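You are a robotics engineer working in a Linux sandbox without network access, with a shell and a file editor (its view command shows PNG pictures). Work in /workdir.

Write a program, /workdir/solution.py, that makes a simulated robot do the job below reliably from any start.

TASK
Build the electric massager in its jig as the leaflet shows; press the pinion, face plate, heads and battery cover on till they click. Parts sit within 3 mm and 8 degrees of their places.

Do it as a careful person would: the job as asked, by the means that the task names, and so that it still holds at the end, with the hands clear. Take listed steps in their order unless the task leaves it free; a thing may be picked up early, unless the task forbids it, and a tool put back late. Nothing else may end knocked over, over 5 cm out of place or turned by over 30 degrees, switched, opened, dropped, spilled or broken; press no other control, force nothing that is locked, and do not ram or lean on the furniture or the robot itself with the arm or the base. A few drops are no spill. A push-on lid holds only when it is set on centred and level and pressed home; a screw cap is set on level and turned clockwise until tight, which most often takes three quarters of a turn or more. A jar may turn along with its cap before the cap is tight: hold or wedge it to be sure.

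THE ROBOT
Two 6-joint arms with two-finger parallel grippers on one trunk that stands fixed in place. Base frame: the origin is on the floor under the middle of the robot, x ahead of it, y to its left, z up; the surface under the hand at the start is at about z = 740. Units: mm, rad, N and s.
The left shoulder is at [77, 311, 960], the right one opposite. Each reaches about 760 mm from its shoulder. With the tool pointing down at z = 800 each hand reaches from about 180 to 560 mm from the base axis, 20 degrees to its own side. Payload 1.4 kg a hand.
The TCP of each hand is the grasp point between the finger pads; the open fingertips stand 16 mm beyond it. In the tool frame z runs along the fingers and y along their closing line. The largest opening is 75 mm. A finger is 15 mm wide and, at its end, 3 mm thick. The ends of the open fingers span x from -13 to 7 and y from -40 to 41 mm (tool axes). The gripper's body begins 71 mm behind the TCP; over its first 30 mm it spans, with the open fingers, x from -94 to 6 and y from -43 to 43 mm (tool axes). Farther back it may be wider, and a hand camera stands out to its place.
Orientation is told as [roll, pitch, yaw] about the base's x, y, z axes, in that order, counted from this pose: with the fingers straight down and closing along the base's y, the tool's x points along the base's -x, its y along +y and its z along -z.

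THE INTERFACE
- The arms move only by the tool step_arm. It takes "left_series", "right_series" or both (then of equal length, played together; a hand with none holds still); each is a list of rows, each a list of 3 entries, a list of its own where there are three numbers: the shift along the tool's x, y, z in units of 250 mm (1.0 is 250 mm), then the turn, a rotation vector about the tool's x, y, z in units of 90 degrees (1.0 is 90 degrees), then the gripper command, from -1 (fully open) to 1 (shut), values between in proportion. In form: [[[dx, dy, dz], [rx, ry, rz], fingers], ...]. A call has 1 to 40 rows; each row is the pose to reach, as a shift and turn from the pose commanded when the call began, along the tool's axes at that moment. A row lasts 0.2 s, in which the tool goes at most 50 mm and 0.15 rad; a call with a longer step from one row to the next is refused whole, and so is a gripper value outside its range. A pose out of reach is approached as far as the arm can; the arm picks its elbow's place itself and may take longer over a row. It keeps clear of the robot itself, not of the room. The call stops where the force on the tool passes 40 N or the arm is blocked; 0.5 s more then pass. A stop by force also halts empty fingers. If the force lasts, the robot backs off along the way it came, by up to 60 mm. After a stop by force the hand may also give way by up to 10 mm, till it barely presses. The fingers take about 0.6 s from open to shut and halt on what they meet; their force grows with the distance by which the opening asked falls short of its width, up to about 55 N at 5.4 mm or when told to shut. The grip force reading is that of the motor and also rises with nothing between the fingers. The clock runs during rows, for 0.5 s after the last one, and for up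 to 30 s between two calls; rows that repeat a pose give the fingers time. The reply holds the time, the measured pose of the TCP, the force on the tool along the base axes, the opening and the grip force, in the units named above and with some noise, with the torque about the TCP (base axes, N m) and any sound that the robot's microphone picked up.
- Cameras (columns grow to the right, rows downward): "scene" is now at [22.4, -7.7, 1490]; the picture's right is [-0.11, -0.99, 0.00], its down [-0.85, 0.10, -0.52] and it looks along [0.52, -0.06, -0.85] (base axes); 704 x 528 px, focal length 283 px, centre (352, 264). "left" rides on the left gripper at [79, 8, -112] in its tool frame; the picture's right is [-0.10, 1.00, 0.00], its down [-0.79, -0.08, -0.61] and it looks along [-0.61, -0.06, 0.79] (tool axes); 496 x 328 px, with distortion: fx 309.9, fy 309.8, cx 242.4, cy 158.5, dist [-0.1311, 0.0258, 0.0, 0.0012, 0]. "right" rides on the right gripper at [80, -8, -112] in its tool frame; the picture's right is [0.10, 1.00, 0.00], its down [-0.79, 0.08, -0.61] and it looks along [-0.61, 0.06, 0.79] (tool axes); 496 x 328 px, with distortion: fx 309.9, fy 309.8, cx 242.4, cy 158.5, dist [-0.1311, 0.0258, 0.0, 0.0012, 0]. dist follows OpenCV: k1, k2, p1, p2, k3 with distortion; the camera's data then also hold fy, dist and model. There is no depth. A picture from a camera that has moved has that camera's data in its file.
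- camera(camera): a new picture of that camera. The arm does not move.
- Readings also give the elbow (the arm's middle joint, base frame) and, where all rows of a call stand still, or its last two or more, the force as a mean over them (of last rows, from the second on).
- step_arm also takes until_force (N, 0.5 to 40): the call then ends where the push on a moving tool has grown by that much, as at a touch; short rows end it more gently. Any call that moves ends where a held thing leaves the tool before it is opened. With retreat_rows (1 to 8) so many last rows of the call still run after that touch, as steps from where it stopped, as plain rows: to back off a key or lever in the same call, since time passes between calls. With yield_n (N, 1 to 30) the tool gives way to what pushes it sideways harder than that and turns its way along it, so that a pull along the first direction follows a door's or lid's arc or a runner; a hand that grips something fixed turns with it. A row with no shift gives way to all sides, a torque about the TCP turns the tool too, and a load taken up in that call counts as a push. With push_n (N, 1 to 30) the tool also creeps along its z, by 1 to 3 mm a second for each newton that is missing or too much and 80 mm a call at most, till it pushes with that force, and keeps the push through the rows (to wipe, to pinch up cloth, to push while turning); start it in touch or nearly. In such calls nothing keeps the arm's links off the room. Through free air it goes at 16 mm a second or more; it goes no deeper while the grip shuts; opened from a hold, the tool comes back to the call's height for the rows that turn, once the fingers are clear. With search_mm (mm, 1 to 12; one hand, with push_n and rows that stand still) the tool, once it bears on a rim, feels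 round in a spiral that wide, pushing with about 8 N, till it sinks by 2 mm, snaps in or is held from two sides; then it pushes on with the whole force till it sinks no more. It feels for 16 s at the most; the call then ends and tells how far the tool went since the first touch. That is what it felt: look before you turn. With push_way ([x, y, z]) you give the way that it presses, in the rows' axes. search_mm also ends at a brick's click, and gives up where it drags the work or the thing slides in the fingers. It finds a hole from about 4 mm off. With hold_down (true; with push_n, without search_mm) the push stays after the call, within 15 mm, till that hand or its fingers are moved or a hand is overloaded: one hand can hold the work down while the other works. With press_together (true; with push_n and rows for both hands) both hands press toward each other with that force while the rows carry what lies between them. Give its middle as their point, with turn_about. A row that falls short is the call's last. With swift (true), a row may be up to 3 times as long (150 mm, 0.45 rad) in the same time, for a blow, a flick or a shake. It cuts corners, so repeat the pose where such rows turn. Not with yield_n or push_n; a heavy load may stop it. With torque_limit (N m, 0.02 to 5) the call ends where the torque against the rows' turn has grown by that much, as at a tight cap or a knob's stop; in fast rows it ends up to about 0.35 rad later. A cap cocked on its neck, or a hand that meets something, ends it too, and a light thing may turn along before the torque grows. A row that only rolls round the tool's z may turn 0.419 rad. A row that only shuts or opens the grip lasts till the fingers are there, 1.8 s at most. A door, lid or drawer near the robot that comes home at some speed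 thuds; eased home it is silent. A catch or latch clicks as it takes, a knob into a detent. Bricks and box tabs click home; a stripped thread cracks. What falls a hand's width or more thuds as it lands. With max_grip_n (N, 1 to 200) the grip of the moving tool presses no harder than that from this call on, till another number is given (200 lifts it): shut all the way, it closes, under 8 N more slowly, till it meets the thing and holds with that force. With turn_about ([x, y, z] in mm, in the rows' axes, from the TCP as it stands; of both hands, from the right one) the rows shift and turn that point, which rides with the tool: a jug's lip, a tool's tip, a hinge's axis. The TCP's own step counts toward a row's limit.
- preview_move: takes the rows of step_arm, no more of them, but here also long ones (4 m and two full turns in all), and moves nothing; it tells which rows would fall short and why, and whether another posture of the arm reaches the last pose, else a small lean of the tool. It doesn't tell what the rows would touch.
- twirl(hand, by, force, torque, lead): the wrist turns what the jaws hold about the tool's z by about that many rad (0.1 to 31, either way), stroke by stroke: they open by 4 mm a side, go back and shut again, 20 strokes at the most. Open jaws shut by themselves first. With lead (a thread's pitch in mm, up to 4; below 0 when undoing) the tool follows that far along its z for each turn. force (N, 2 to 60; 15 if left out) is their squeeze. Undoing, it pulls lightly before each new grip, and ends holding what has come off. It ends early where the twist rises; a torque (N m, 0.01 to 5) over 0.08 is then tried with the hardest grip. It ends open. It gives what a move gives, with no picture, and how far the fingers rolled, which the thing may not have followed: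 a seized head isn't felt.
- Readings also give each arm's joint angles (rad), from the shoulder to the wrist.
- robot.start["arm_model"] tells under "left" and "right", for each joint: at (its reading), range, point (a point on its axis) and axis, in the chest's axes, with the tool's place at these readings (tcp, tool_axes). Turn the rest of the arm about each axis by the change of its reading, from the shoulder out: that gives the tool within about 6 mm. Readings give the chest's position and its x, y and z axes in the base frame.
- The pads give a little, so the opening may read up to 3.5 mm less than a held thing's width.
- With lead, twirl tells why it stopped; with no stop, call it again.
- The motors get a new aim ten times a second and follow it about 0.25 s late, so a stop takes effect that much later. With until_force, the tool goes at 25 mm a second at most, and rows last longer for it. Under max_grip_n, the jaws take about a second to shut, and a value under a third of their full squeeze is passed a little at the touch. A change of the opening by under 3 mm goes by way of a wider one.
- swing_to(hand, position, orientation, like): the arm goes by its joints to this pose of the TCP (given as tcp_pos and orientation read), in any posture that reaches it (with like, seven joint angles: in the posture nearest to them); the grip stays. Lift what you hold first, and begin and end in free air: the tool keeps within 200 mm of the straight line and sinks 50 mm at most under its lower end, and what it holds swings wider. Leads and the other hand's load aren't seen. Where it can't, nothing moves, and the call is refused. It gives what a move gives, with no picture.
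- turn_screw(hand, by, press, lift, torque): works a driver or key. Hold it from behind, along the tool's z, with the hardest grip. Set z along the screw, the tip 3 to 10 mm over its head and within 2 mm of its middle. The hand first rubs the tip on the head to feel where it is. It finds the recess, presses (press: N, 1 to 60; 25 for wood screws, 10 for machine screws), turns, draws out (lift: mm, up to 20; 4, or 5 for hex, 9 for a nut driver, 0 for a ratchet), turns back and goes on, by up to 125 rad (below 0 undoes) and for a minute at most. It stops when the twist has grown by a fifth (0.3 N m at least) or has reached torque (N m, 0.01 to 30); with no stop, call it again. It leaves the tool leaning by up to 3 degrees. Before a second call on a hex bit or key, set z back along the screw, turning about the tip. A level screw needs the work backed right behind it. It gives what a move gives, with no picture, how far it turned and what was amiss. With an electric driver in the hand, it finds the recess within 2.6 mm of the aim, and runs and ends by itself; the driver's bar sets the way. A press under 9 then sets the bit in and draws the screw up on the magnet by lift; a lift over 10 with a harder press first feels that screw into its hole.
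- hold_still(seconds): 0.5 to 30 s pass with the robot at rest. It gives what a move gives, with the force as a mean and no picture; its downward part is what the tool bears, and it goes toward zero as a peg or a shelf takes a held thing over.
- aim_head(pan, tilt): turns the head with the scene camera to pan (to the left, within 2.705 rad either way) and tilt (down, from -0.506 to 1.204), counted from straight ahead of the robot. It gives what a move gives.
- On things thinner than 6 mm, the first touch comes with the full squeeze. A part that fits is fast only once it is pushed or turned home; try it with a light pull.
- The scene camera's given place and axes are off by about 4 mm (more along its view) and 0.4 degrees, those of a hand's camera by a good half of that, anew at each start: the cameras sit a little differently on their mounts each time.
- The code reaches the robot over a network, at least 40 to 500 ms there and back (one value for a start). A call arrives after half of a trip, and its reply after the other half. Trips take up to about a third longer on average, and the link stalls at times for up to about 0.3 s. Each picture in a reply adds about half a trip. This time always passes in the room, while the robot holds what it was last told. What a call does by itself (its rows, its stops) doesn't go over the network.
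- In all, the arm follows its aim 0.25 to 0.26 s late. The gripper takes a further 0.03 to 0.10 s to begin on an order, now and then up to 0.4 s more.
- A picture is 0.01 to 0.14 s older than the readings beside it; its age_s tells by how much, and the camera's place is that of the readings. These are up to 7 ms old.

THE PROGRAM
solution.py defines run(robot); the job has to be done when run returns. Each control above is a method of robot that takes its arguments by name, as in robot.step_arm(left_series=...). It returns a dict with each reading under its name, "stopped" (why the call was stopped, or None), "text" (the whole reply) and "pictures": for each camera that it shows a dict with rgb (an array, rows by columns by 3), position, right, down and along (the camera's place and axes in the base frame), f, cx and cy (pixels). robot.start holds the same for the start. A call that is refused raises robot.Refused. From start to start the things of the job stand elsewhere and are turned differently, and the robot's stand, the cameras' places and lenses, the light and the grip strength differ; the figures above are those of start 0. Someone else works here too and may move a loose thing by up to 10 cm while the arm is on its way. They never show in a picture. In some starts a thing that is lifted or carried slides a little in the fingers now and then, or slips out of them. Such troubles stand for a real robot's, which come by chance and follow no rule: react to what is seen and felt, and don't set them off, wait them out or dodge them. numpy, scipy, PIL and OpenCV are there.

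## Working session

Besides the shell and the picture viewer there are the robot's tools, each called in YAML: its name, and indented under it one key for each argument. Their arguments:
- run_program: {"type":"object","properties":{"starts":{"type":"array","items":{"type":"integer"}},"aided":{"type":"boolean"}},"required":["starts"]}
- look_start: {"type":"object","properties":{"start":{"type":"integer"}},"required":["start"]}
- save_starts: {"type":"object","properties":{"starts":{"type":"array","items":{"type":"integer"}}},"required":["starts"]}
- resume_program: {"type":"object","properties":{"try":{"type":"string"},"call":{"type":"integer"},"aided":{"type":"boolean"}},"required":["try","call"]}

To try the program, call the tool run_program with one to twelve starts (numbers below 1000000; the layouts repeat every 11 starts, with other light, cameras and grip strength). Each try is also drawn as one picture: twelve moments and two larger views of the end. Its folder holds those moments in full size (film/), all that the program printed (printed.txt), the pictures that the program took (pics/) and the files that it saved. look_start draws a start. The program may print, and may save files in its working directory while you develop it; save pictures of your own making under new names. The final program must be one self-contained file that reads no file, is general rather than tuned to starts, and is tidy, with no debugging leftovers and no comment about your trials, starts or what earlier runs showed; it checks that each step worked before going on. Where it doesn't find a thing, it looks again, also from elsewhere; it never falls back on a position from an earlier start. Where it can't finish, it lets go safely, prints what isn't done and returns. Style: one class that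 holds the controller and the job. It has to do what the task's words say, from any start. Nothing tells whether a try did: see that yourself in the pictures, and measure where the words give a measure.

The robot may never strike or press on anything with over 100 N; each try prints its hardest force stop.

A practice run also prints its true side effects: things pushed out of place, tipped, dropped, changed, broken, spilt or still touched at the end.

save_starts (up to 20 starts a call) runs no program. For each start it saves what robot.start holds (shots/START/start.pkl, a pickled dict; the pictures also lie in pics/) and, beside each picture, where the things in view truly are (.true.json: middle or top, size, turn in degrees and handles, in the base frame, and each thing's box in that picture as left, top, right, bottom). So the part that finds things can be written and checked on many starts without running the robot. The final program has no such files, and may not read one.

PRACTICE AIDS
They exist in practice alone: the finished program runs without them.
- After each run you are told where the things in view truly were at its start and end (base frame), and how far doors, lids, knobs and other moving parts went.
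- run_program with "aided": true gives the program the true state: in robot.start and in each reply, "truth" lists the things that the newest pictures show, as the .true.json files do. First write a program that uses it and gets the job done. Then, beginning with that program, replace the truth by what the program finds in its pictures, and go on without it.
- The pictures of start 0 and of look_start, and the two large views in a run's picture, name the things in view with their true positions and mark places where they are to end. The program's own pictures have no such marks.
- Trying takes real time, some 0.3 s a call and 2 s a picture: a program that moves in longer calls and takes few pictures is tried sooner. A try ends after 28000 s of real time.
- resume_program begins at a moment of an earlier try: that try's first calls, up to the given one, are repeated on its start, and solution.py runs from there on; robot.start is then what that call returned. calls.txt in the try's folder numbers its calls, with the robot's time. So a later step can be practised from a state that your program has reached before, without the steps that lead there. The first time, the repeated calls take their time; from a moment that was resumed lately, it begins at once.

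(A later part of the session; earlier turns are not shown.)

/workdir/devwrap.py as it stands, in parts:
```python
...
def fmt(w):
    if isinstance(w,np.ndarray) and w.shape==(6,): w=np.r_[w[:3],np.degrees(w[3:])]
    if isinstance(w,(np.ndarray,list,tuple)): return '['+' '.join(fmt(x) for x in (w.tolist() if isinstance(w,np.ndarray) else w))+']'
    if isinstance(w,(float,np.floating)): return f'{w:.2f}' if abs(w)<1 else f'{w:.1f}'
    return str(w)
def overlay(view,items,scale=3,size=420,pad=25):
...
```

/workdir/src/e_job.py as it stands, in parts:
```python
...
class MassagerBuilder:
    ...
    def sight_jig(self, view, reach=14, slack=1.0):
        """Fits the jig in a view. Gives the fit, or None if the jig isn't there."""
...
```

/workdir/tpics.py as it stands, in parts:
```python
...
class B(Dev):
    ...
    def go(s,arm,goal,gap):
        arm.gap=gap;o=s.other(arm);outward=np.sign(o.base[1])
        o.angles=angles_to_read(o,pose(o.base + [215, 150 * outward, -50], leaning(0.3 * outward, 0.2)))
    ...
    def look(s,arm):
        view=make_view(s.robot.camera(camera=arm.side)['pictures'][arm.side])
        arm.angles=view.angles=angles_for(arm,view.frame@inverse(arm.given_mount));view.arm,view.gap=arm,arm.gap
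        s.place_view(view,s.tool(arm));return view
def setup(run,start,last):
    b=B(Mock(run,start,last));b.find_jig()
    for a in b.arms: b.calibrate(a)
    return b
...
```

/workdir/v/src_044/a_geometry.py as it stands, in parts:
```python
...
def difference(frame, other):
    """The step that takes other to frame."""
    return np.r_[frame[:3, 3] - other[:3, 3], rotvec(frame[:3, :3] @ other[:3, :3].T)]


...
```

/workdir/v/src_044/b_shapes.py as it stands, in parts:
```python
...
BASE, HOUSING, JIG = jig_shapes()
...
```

View /workdir/runs/044_start165/film.png

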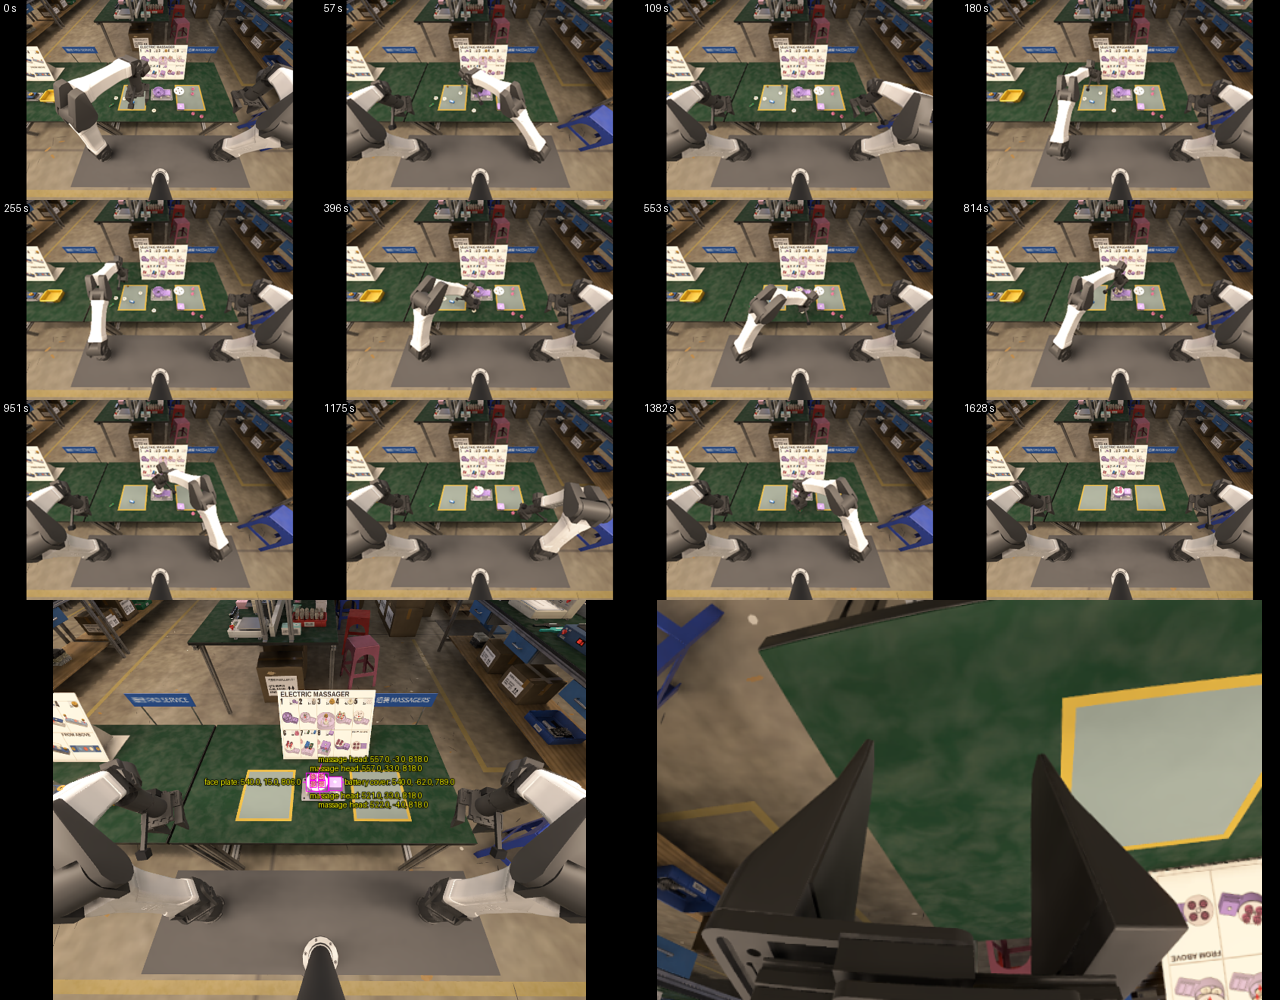

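```bash
cd /workdir && cat > sheet.py <<'E'
import sys,glob,os,cv2,numpy as np
run,a,b,step=sys.argv[1],int(sys.argv[2]),int(sys.argv[3]),int(sys.argv[4])
fs=[f for f in sorted(glob.glob(run+'/pics/*.png')) if a<=int(os.path.basename(f)[:3])<=b and 'scene' not in f][::step]
T=[]
for f in fs:
    im=cv2.imread(f)[::-1,::-1][70:290,130:380].copy();im=cv2.resize(im,(175,154),interpolation=cv2.INTER_AREA)
    cv2.putText(im,os.path.basename(f)[:5],(2,13),0,0.45,(0,255,255),1);T.append(im)
W=11
while len(T)%W: T.append(np.zeros_like(T[0]))
cv2.imwrite(sys.argv[5],np.vstack([np.hstack(T[i:i+W]) for i in range(0,len(T),W)]));print(len(fs),fs[-1])
E
ls runs/044_start165/pics/*.png | tail -1; python3 sheet.py runs/044_start165 15 124 1 v/m.png; python3 sheet.py runs/044_start165 125 230 1 v/m2.png
```

```text
runs/044_start165/pics/825_right.png
32 runs/044_start165/pics/118_left.png
25 runs/044_start165/pics/230_right.png
```

View /workdir/v/m.png

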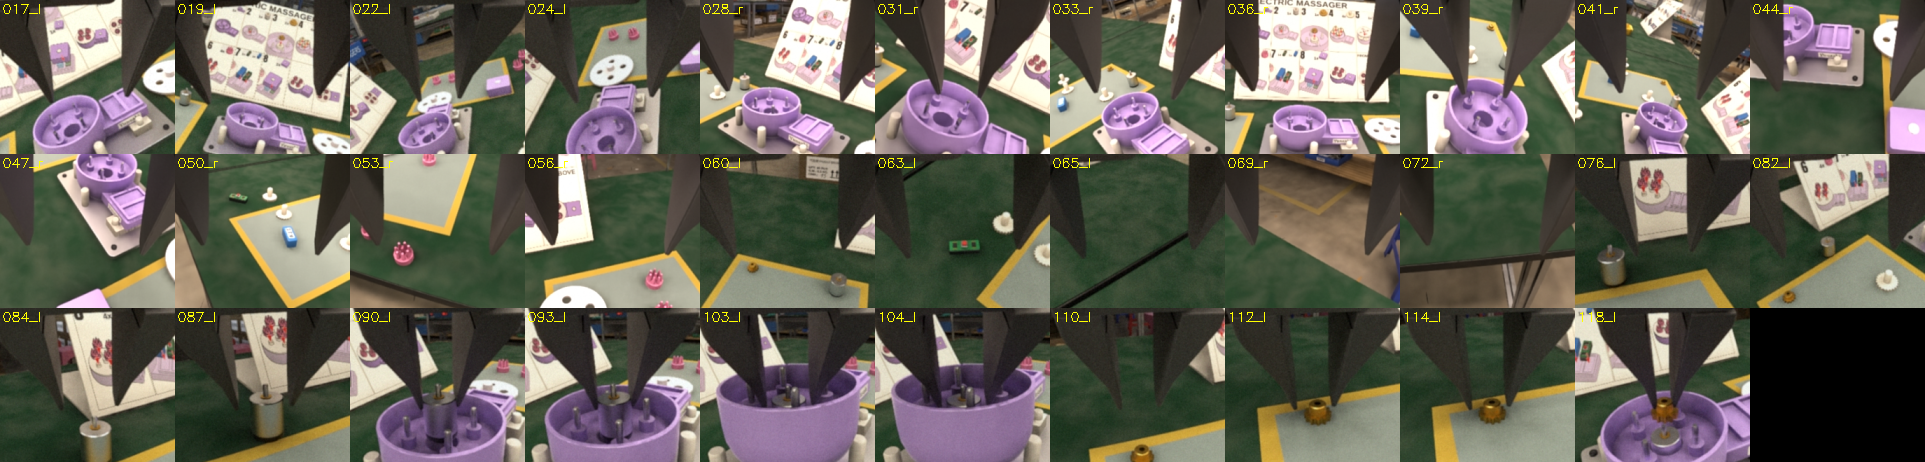

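View /workdir/v/m2.png

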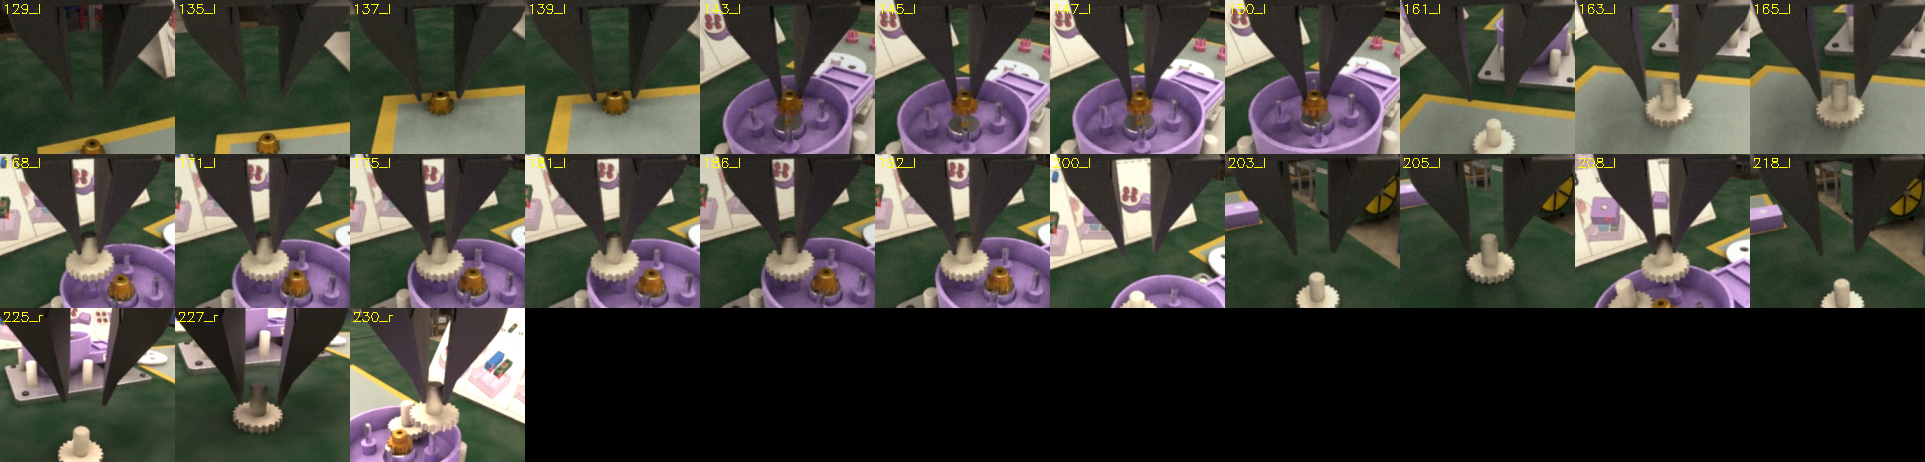

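```bash
cd /workdir && python3 sheet.py runs/044_start165 231 520 1 v/m.png; python3 sheet.py runs/044_start165 521 830 1 v/m2.png; cat runs/044_start165/pics/208_left.json | head -c 600
```

```text
72 runs/044_start165/pics/513_right.png
90 runs/044_start165/pics/825_right.png
{"position": [446.9, 65.2, 904.4], "right": [0.5772, 0.8137, 0.0694], "down": [0.2335, -0.2458, 0.9408], "along": [0.7826, -0.5267, -0.3319], "f": 309.9, "cx": 242.4, "cy": 158.5, "fy": 309.8, "dist": [-0.1311, 0.0258, 0.0, 0.0012, 0], "model": "radial", "age_s": 0.032}
```

View /workdir/v/m.png

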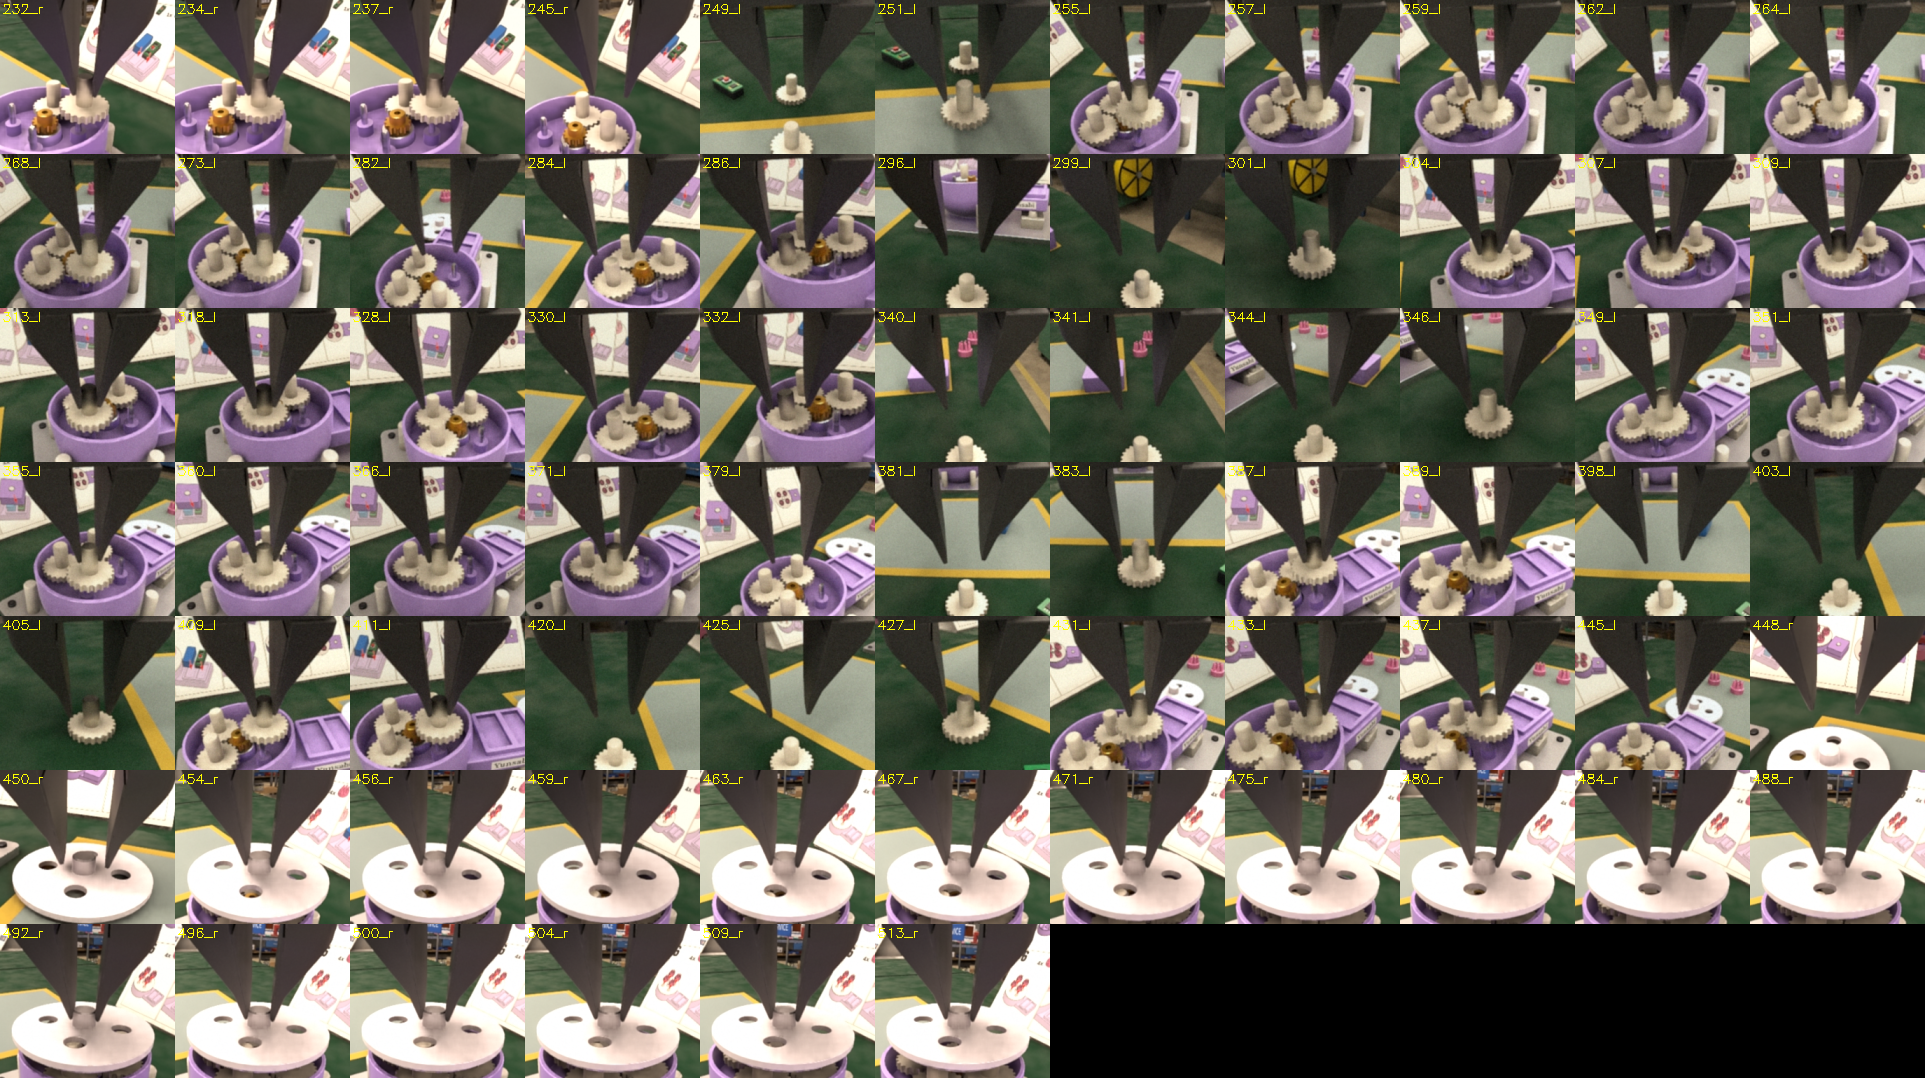

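View /workdir/v/m2.png

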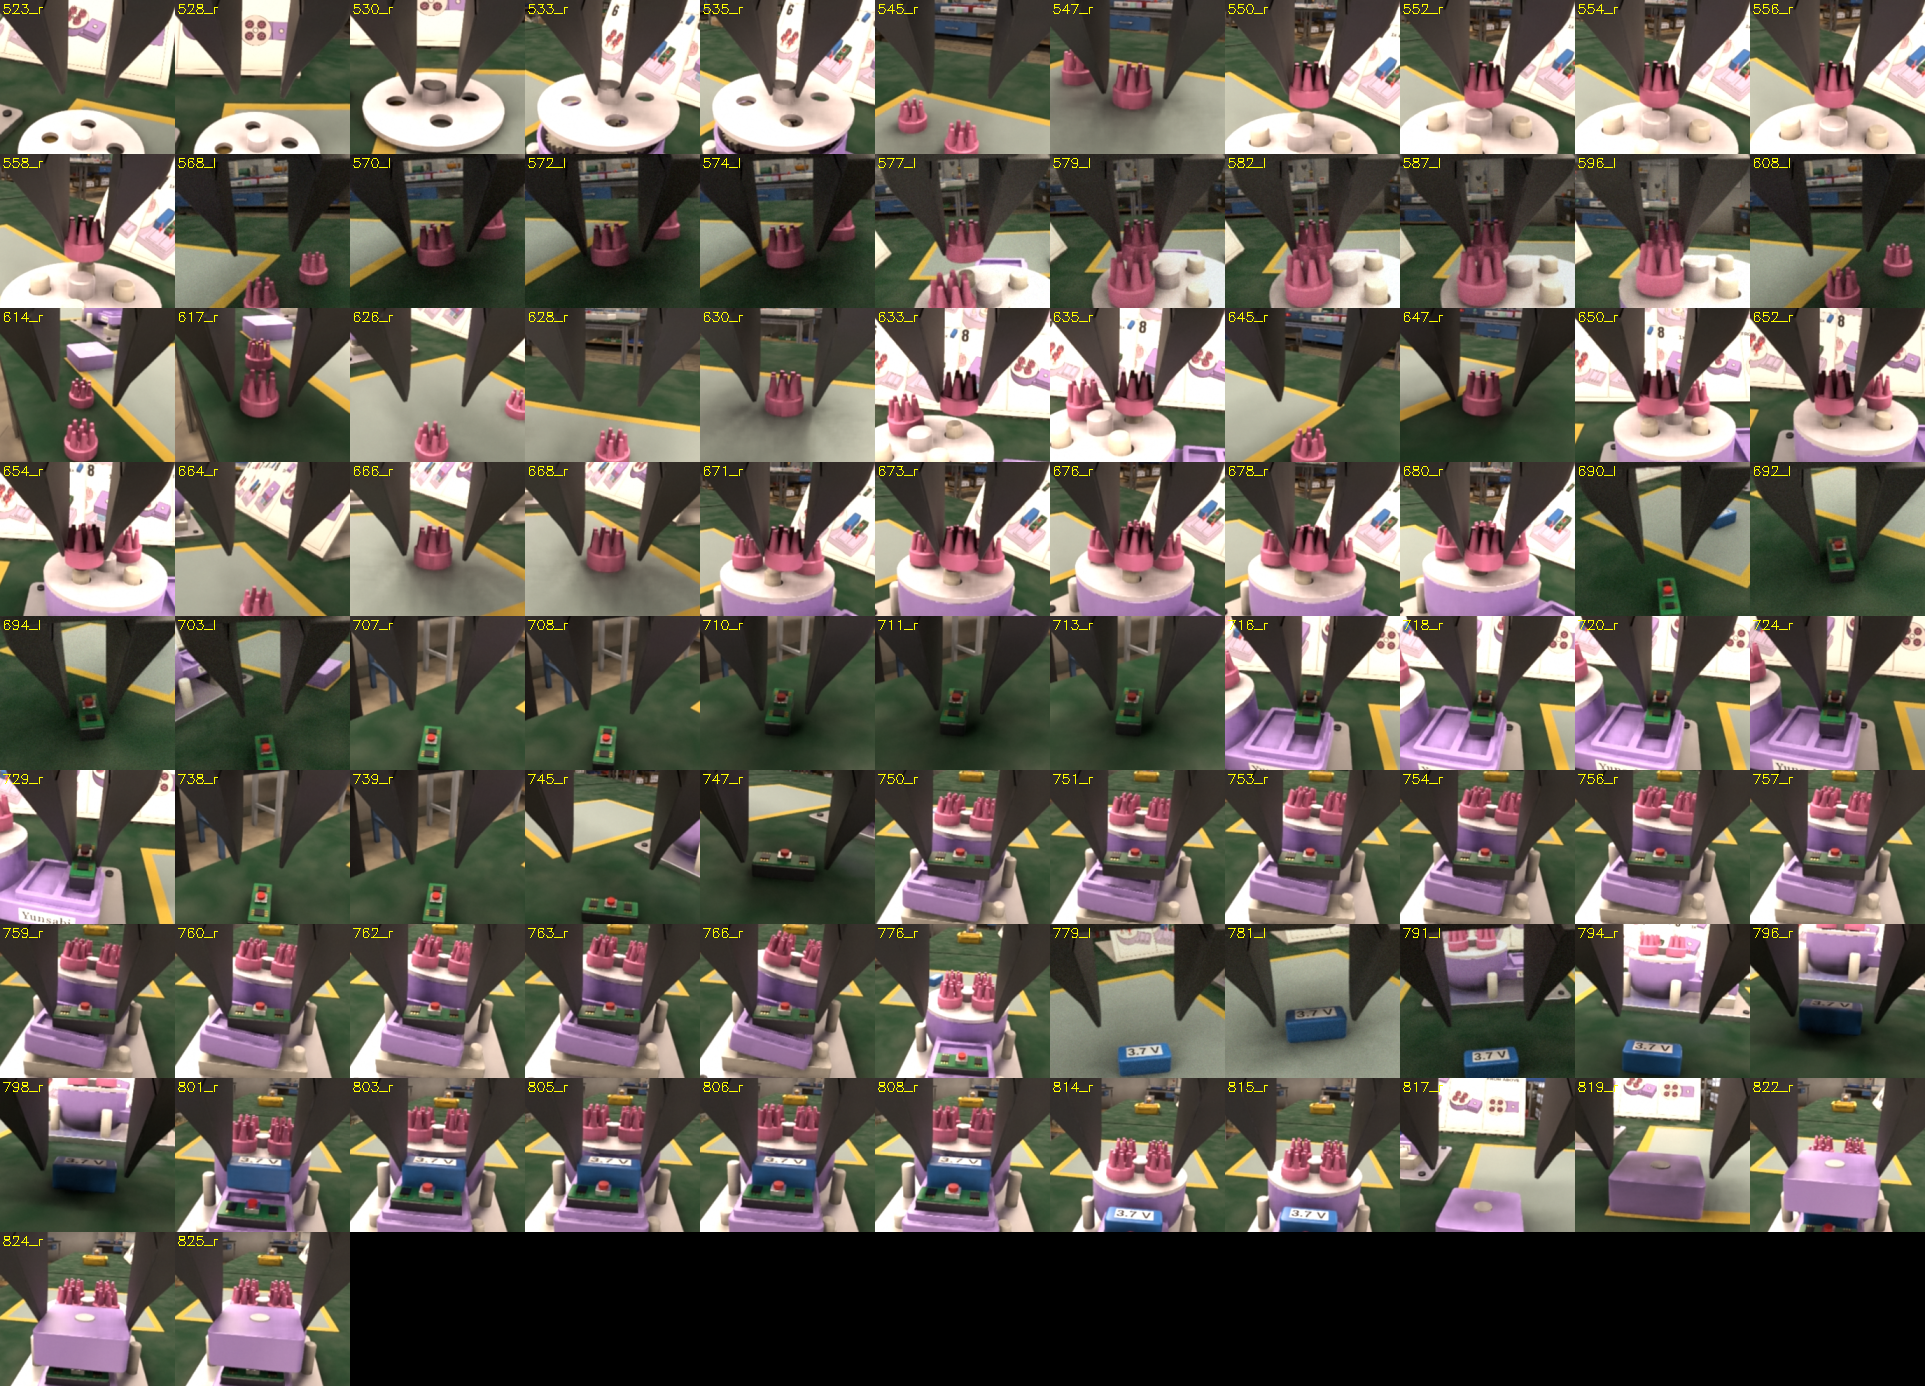

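```bash
cd /workdir && cat > sheet2.py <<'E'
import sys,glob,os,cv2,numpy as np
out=[]
W=24
for run in sys.argv[2:]:
    fs=[f for f in sorted(glob.glob(run+'/pics/*.png')) if int(os.path.basename(f)[:3])>42 and 'scene' not in f]
    T=[np.zeros((80,80,3),np.uint8)];cv2.putText(T[0],run[14:],(2,45),0,0.8,(0,255,255),2)
    for f in fs:
        im=cv2.imread(f)[::-1,::-1][130:300,170:340].copy();im=cv2.resize(im,(80,80),interpolation=cv2.INTER_AREA)
        cv2.putText(im,os.path.basename(f)[:3],(1,9),0,0.33,(0,255,255),1);T.append(im)
    while len(T)%W: T.append(np.zeros_like(T[0]))
    out+=[np.hstack(T[i:i+W]) for i in range(0,len(T),W)]
cv2.imwrite(sys.argv[1],np.vstack(out))
E
P=runs/044_start; python3 sheet2.py v/s1.png ${P}155 ${P}158 ${P}159; python3 sheet2.py v/s2.png ${P}160 ${P}161 ${P}162; python3 sheet2.py v/s3.png ${P}163 ${P}164 ${P}166; python3 sheet2.py v/s4.png ${P}168 ${P}222; cmp solution.py runs/044_start222/solution.py && echo same
```

```text
same
```

View /workdir/v/s1.png

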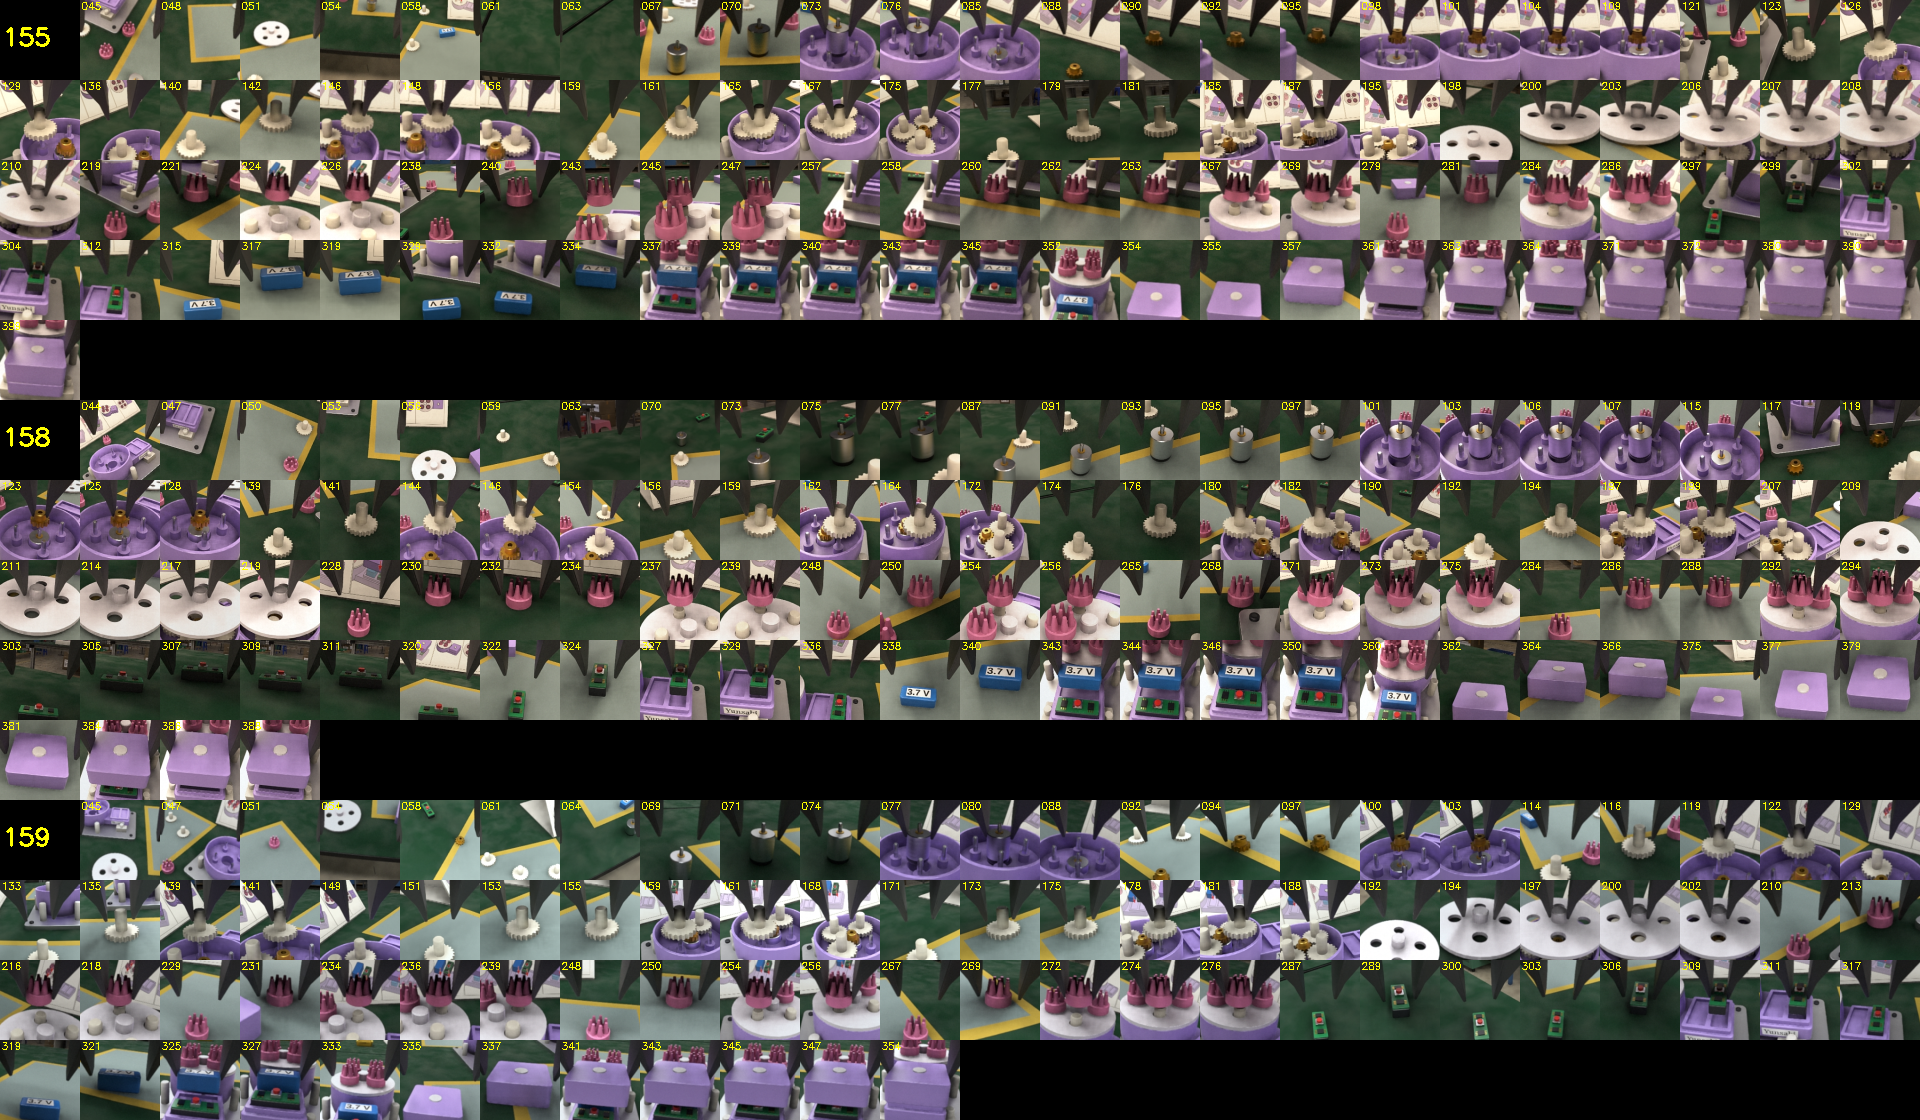

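View /workdir/v/s2.png

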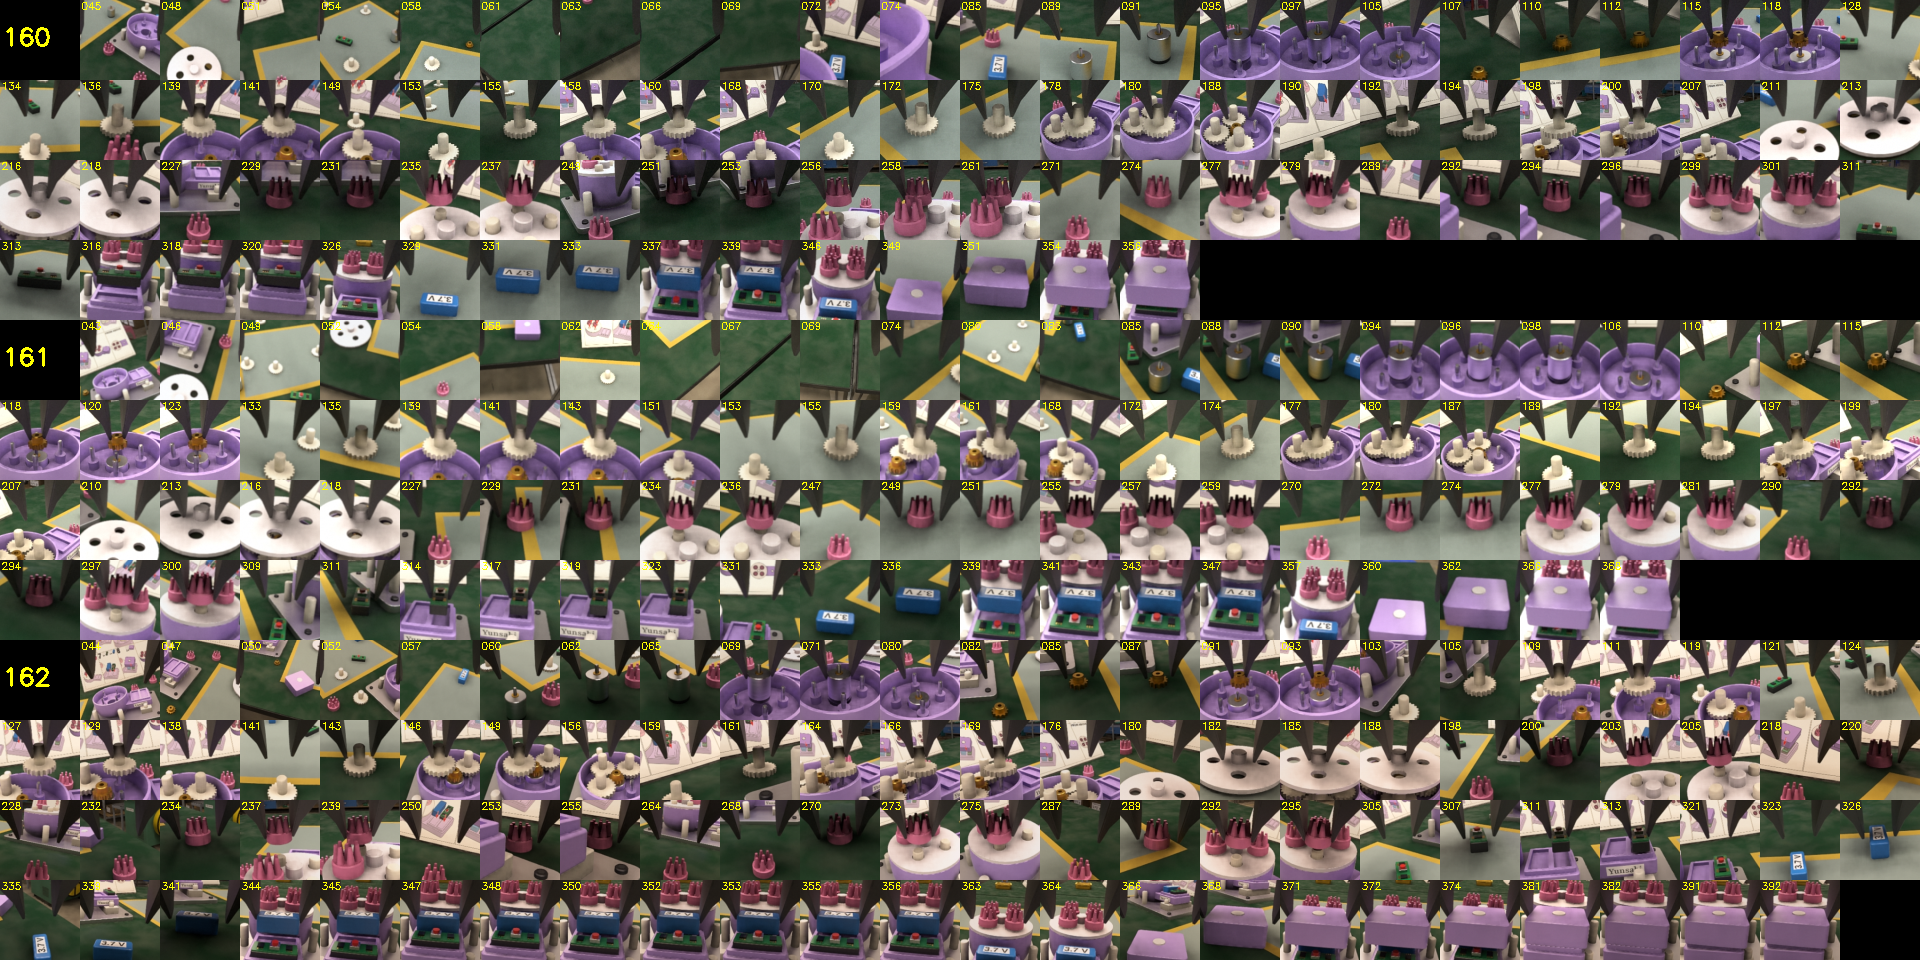

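View /workdir/v/s3.png

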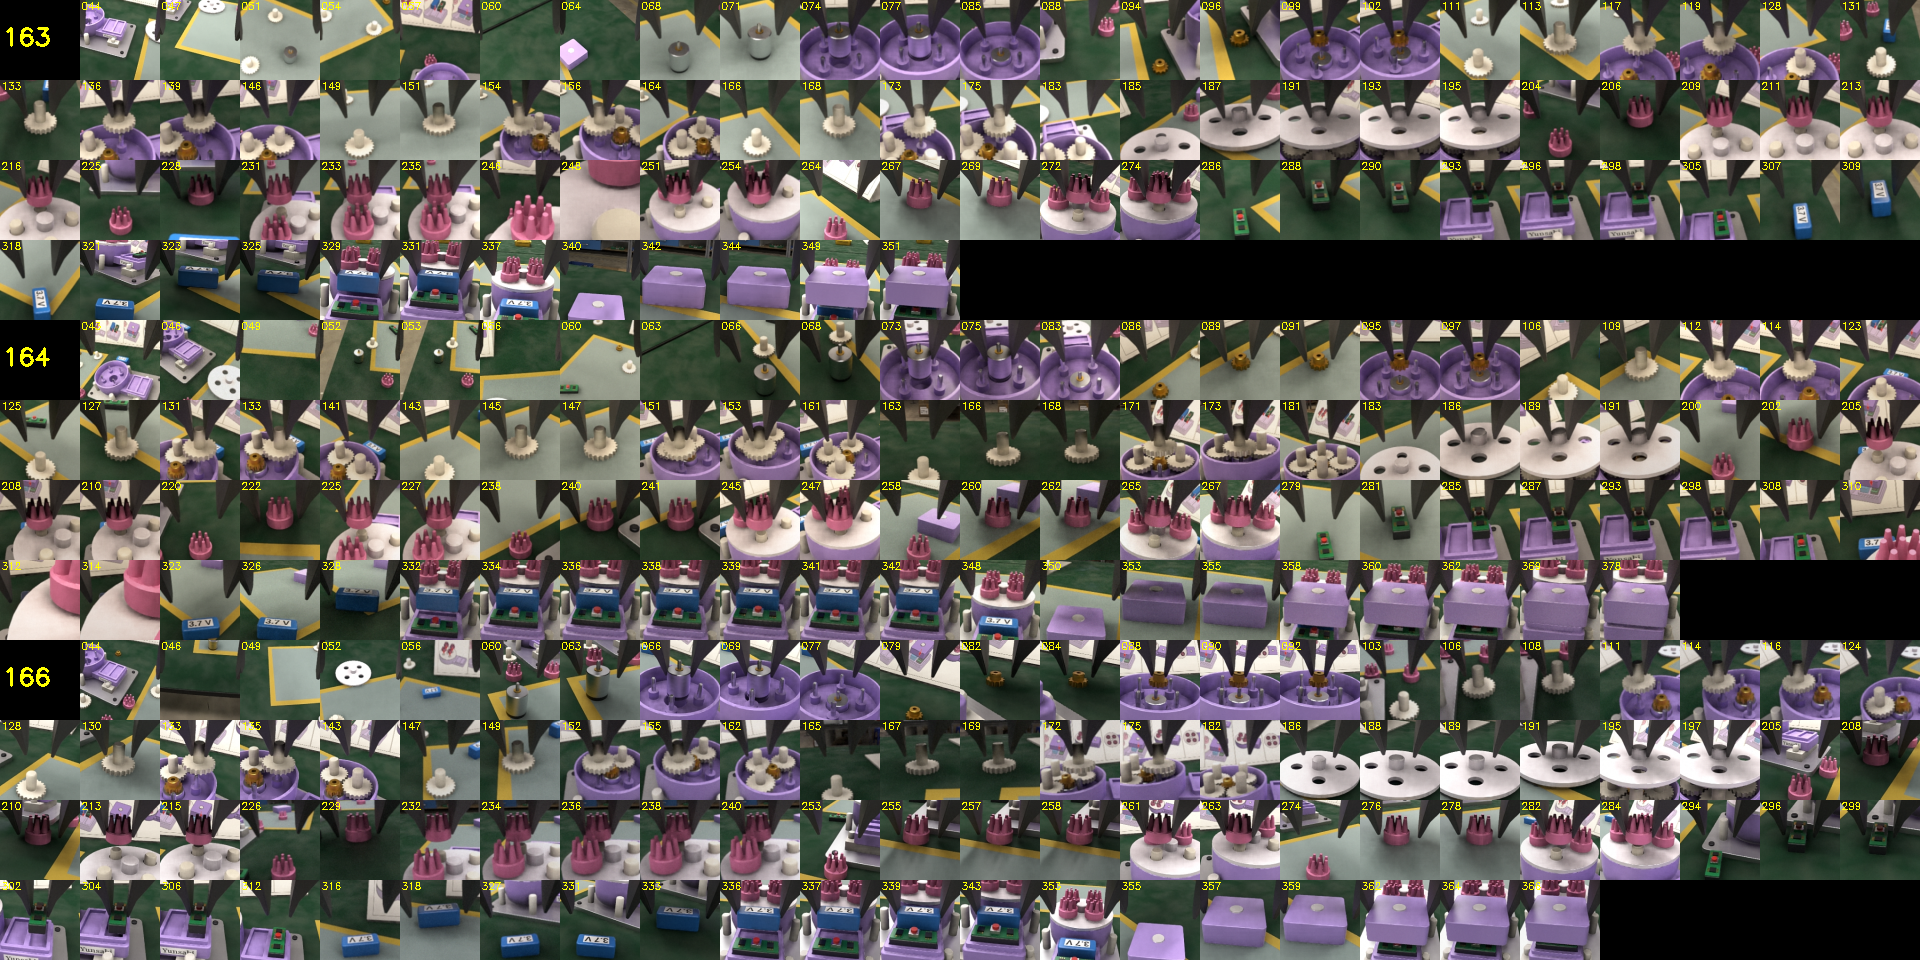

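View /workdir/v/s4.png

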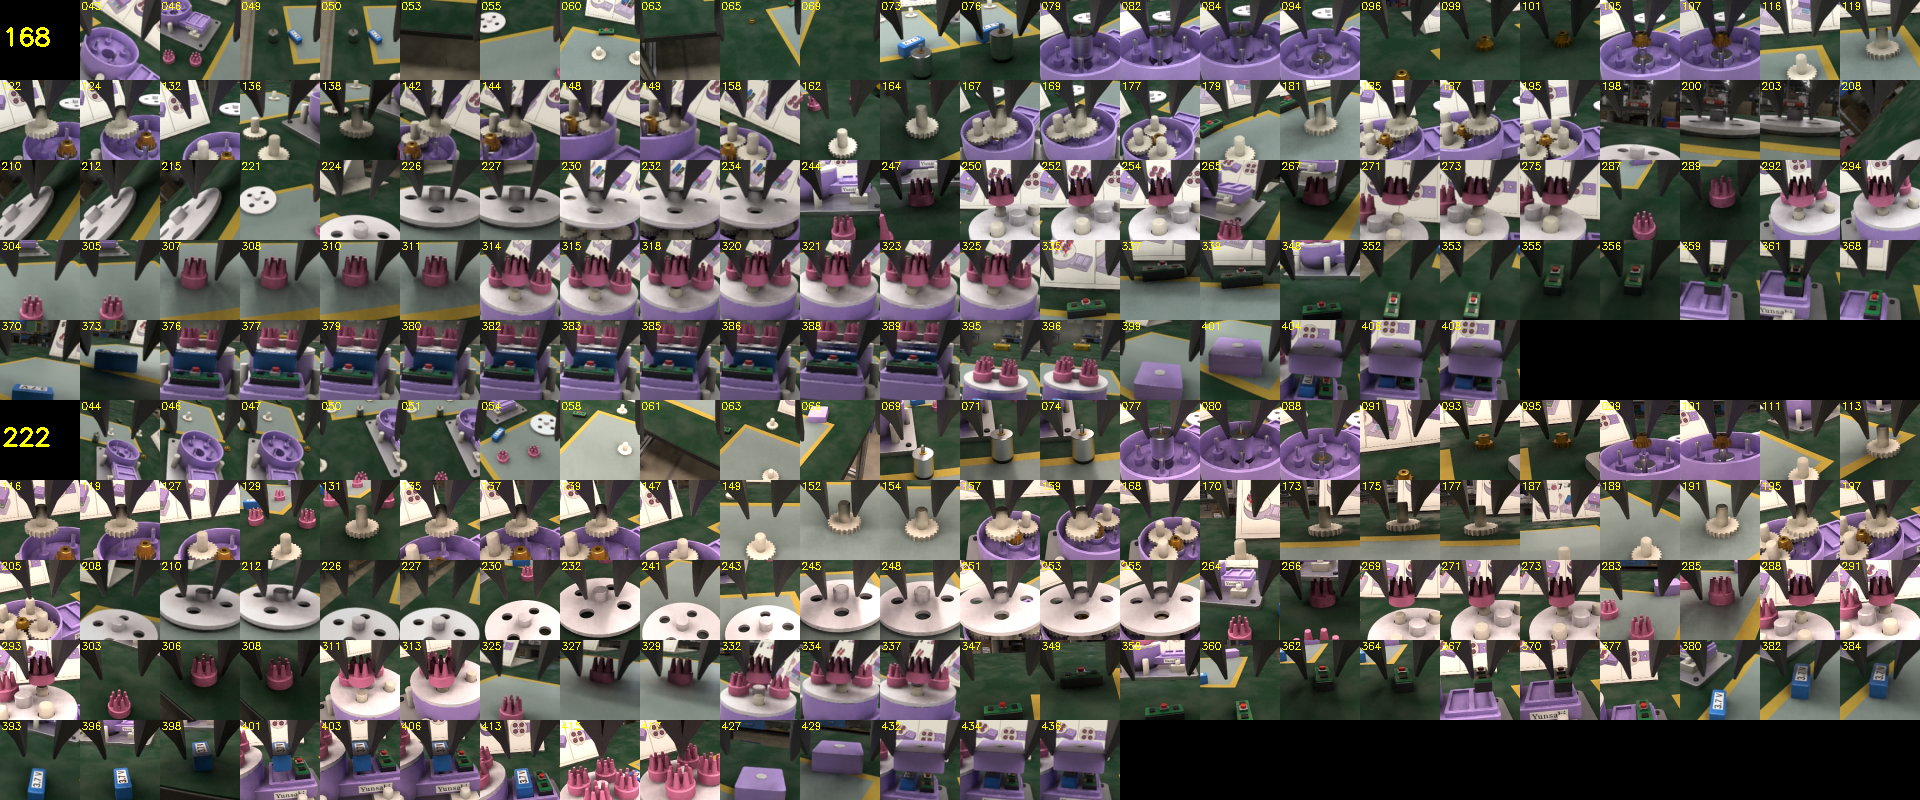

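save_starts:
  starts: [165]

```text
shots/165: start.pkl, pics/000_scene.true.json, pics/000_right.true.json, pics/000_left.true.json
```

```bash
cd /workdir && cat > t53.py <<'E'
from tpics import *
b=setup('runs/044_start165',165,41)
b.robot.files=[f for f in sorted(glob.glob('runs/044_start165/pics/*.png')) if int(os.path.basename(f)[:3]) in (90,93,118,143,150,168,171,208,230,234,255,304,349,387,389,409,431,433)]
ims=[]
while b.robot.files:
    arm=b.arms['right' in b.robot.files[0]];b.go(arm,None,12.0);v=b.look(arm);f=b.sight_jig(v)
    print(b.robot.n,arm.side,None if f is None else (fmt(difference(f.frame,b.jig)),fmt(f.match),f.count))
    if b.robot.n in(118,208,389,171): ims.append(overlay(v,[(JIG,f.frame if f else b.jig)],size=900,pad=None))
cv2.imwrite('v/m.png',np.vstack([np.hstack(ims[:2]),np.hstack(ims[2:])]))
E
timeout 200 python3 t53.py 2>&1 | grep -v " new \| sight " | cut -c1-260; grep -h calibrated runs/041_start154/trace.txt runs/040_start143/trace.txt | cut -c1-220
```

```text
24 calibrated 6 [-0.32 0.38 0.54 2.2 0.56 -1.4 -0.12 0.31 0.15] [7.9 4.1 3.2] [0.16 2.2 -3.3 0.06 0.01 -0.03] [532.8 11.2 740.0] -0.53
41 calibrated 6 [0.03 -0.19 0.51 1.8 0.31 0.24 0.24 0.23 -0.02] [4.2 -2.5 0.53] [0.94 -1.7 1.4 0.01 -0.01 -0.01] [536.9 13.3 740.0] -0.12
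90 left ('[-0.30 -3.3 0.65 -0.07 0.35 -0.31]', '0.56', 567)
93 left ('[0.03 -2.9 0.57 -0.11 0.28 -0.28]', '0.56', 525)
118 left None
143 left None
150 left None
168 left None
171 left None
208 left None
230 right None
234 right None
255 left None
304 left None
349 left None
387 left None
389 left None
409 left None
431 left None
433 left None
 19 t40 calibrated 6 [-0.25 0.37 0.51 2.3 0.34 -1.3 -0.10 0.23 0.14] [11.1 0.58 1.7] [1.1 -2.5 -1.6 0.00 -0.01 -0.00] [538.2 9.3 740.0] -0.30 
 33 t73 calibrated 6 [-0.08 -0.30 0.70 1.7 0.08 0.11 0.30 0.20 0.09] [8.1 -3.9 1.4] [-2.2 1.2 3.3 -0.05 -0.01 -0.00] [539.9 11.9 740.0] -0.12 
 19 t46 calibrated 6 [0.22 0.49 0.23 2.6 0.46 -0.80 -0.36 0.04 0.13] [15.5 -2.1 0.46] [0.29 0.26 -1.4 0.04 -0.00 -0.01] [545.2 10.4 740.0] -0.20 
 32 t88 calibrated 6 [-0.23 0.02 0.27 2.0 0.13 0.14 0.15 -0.04 0.03] [11.4 -2.3 -0.26] [-0.46 -0.01 2.2 0.01 -0.01 -0.01] [544.4 12.4 740.0] -0.21 
```

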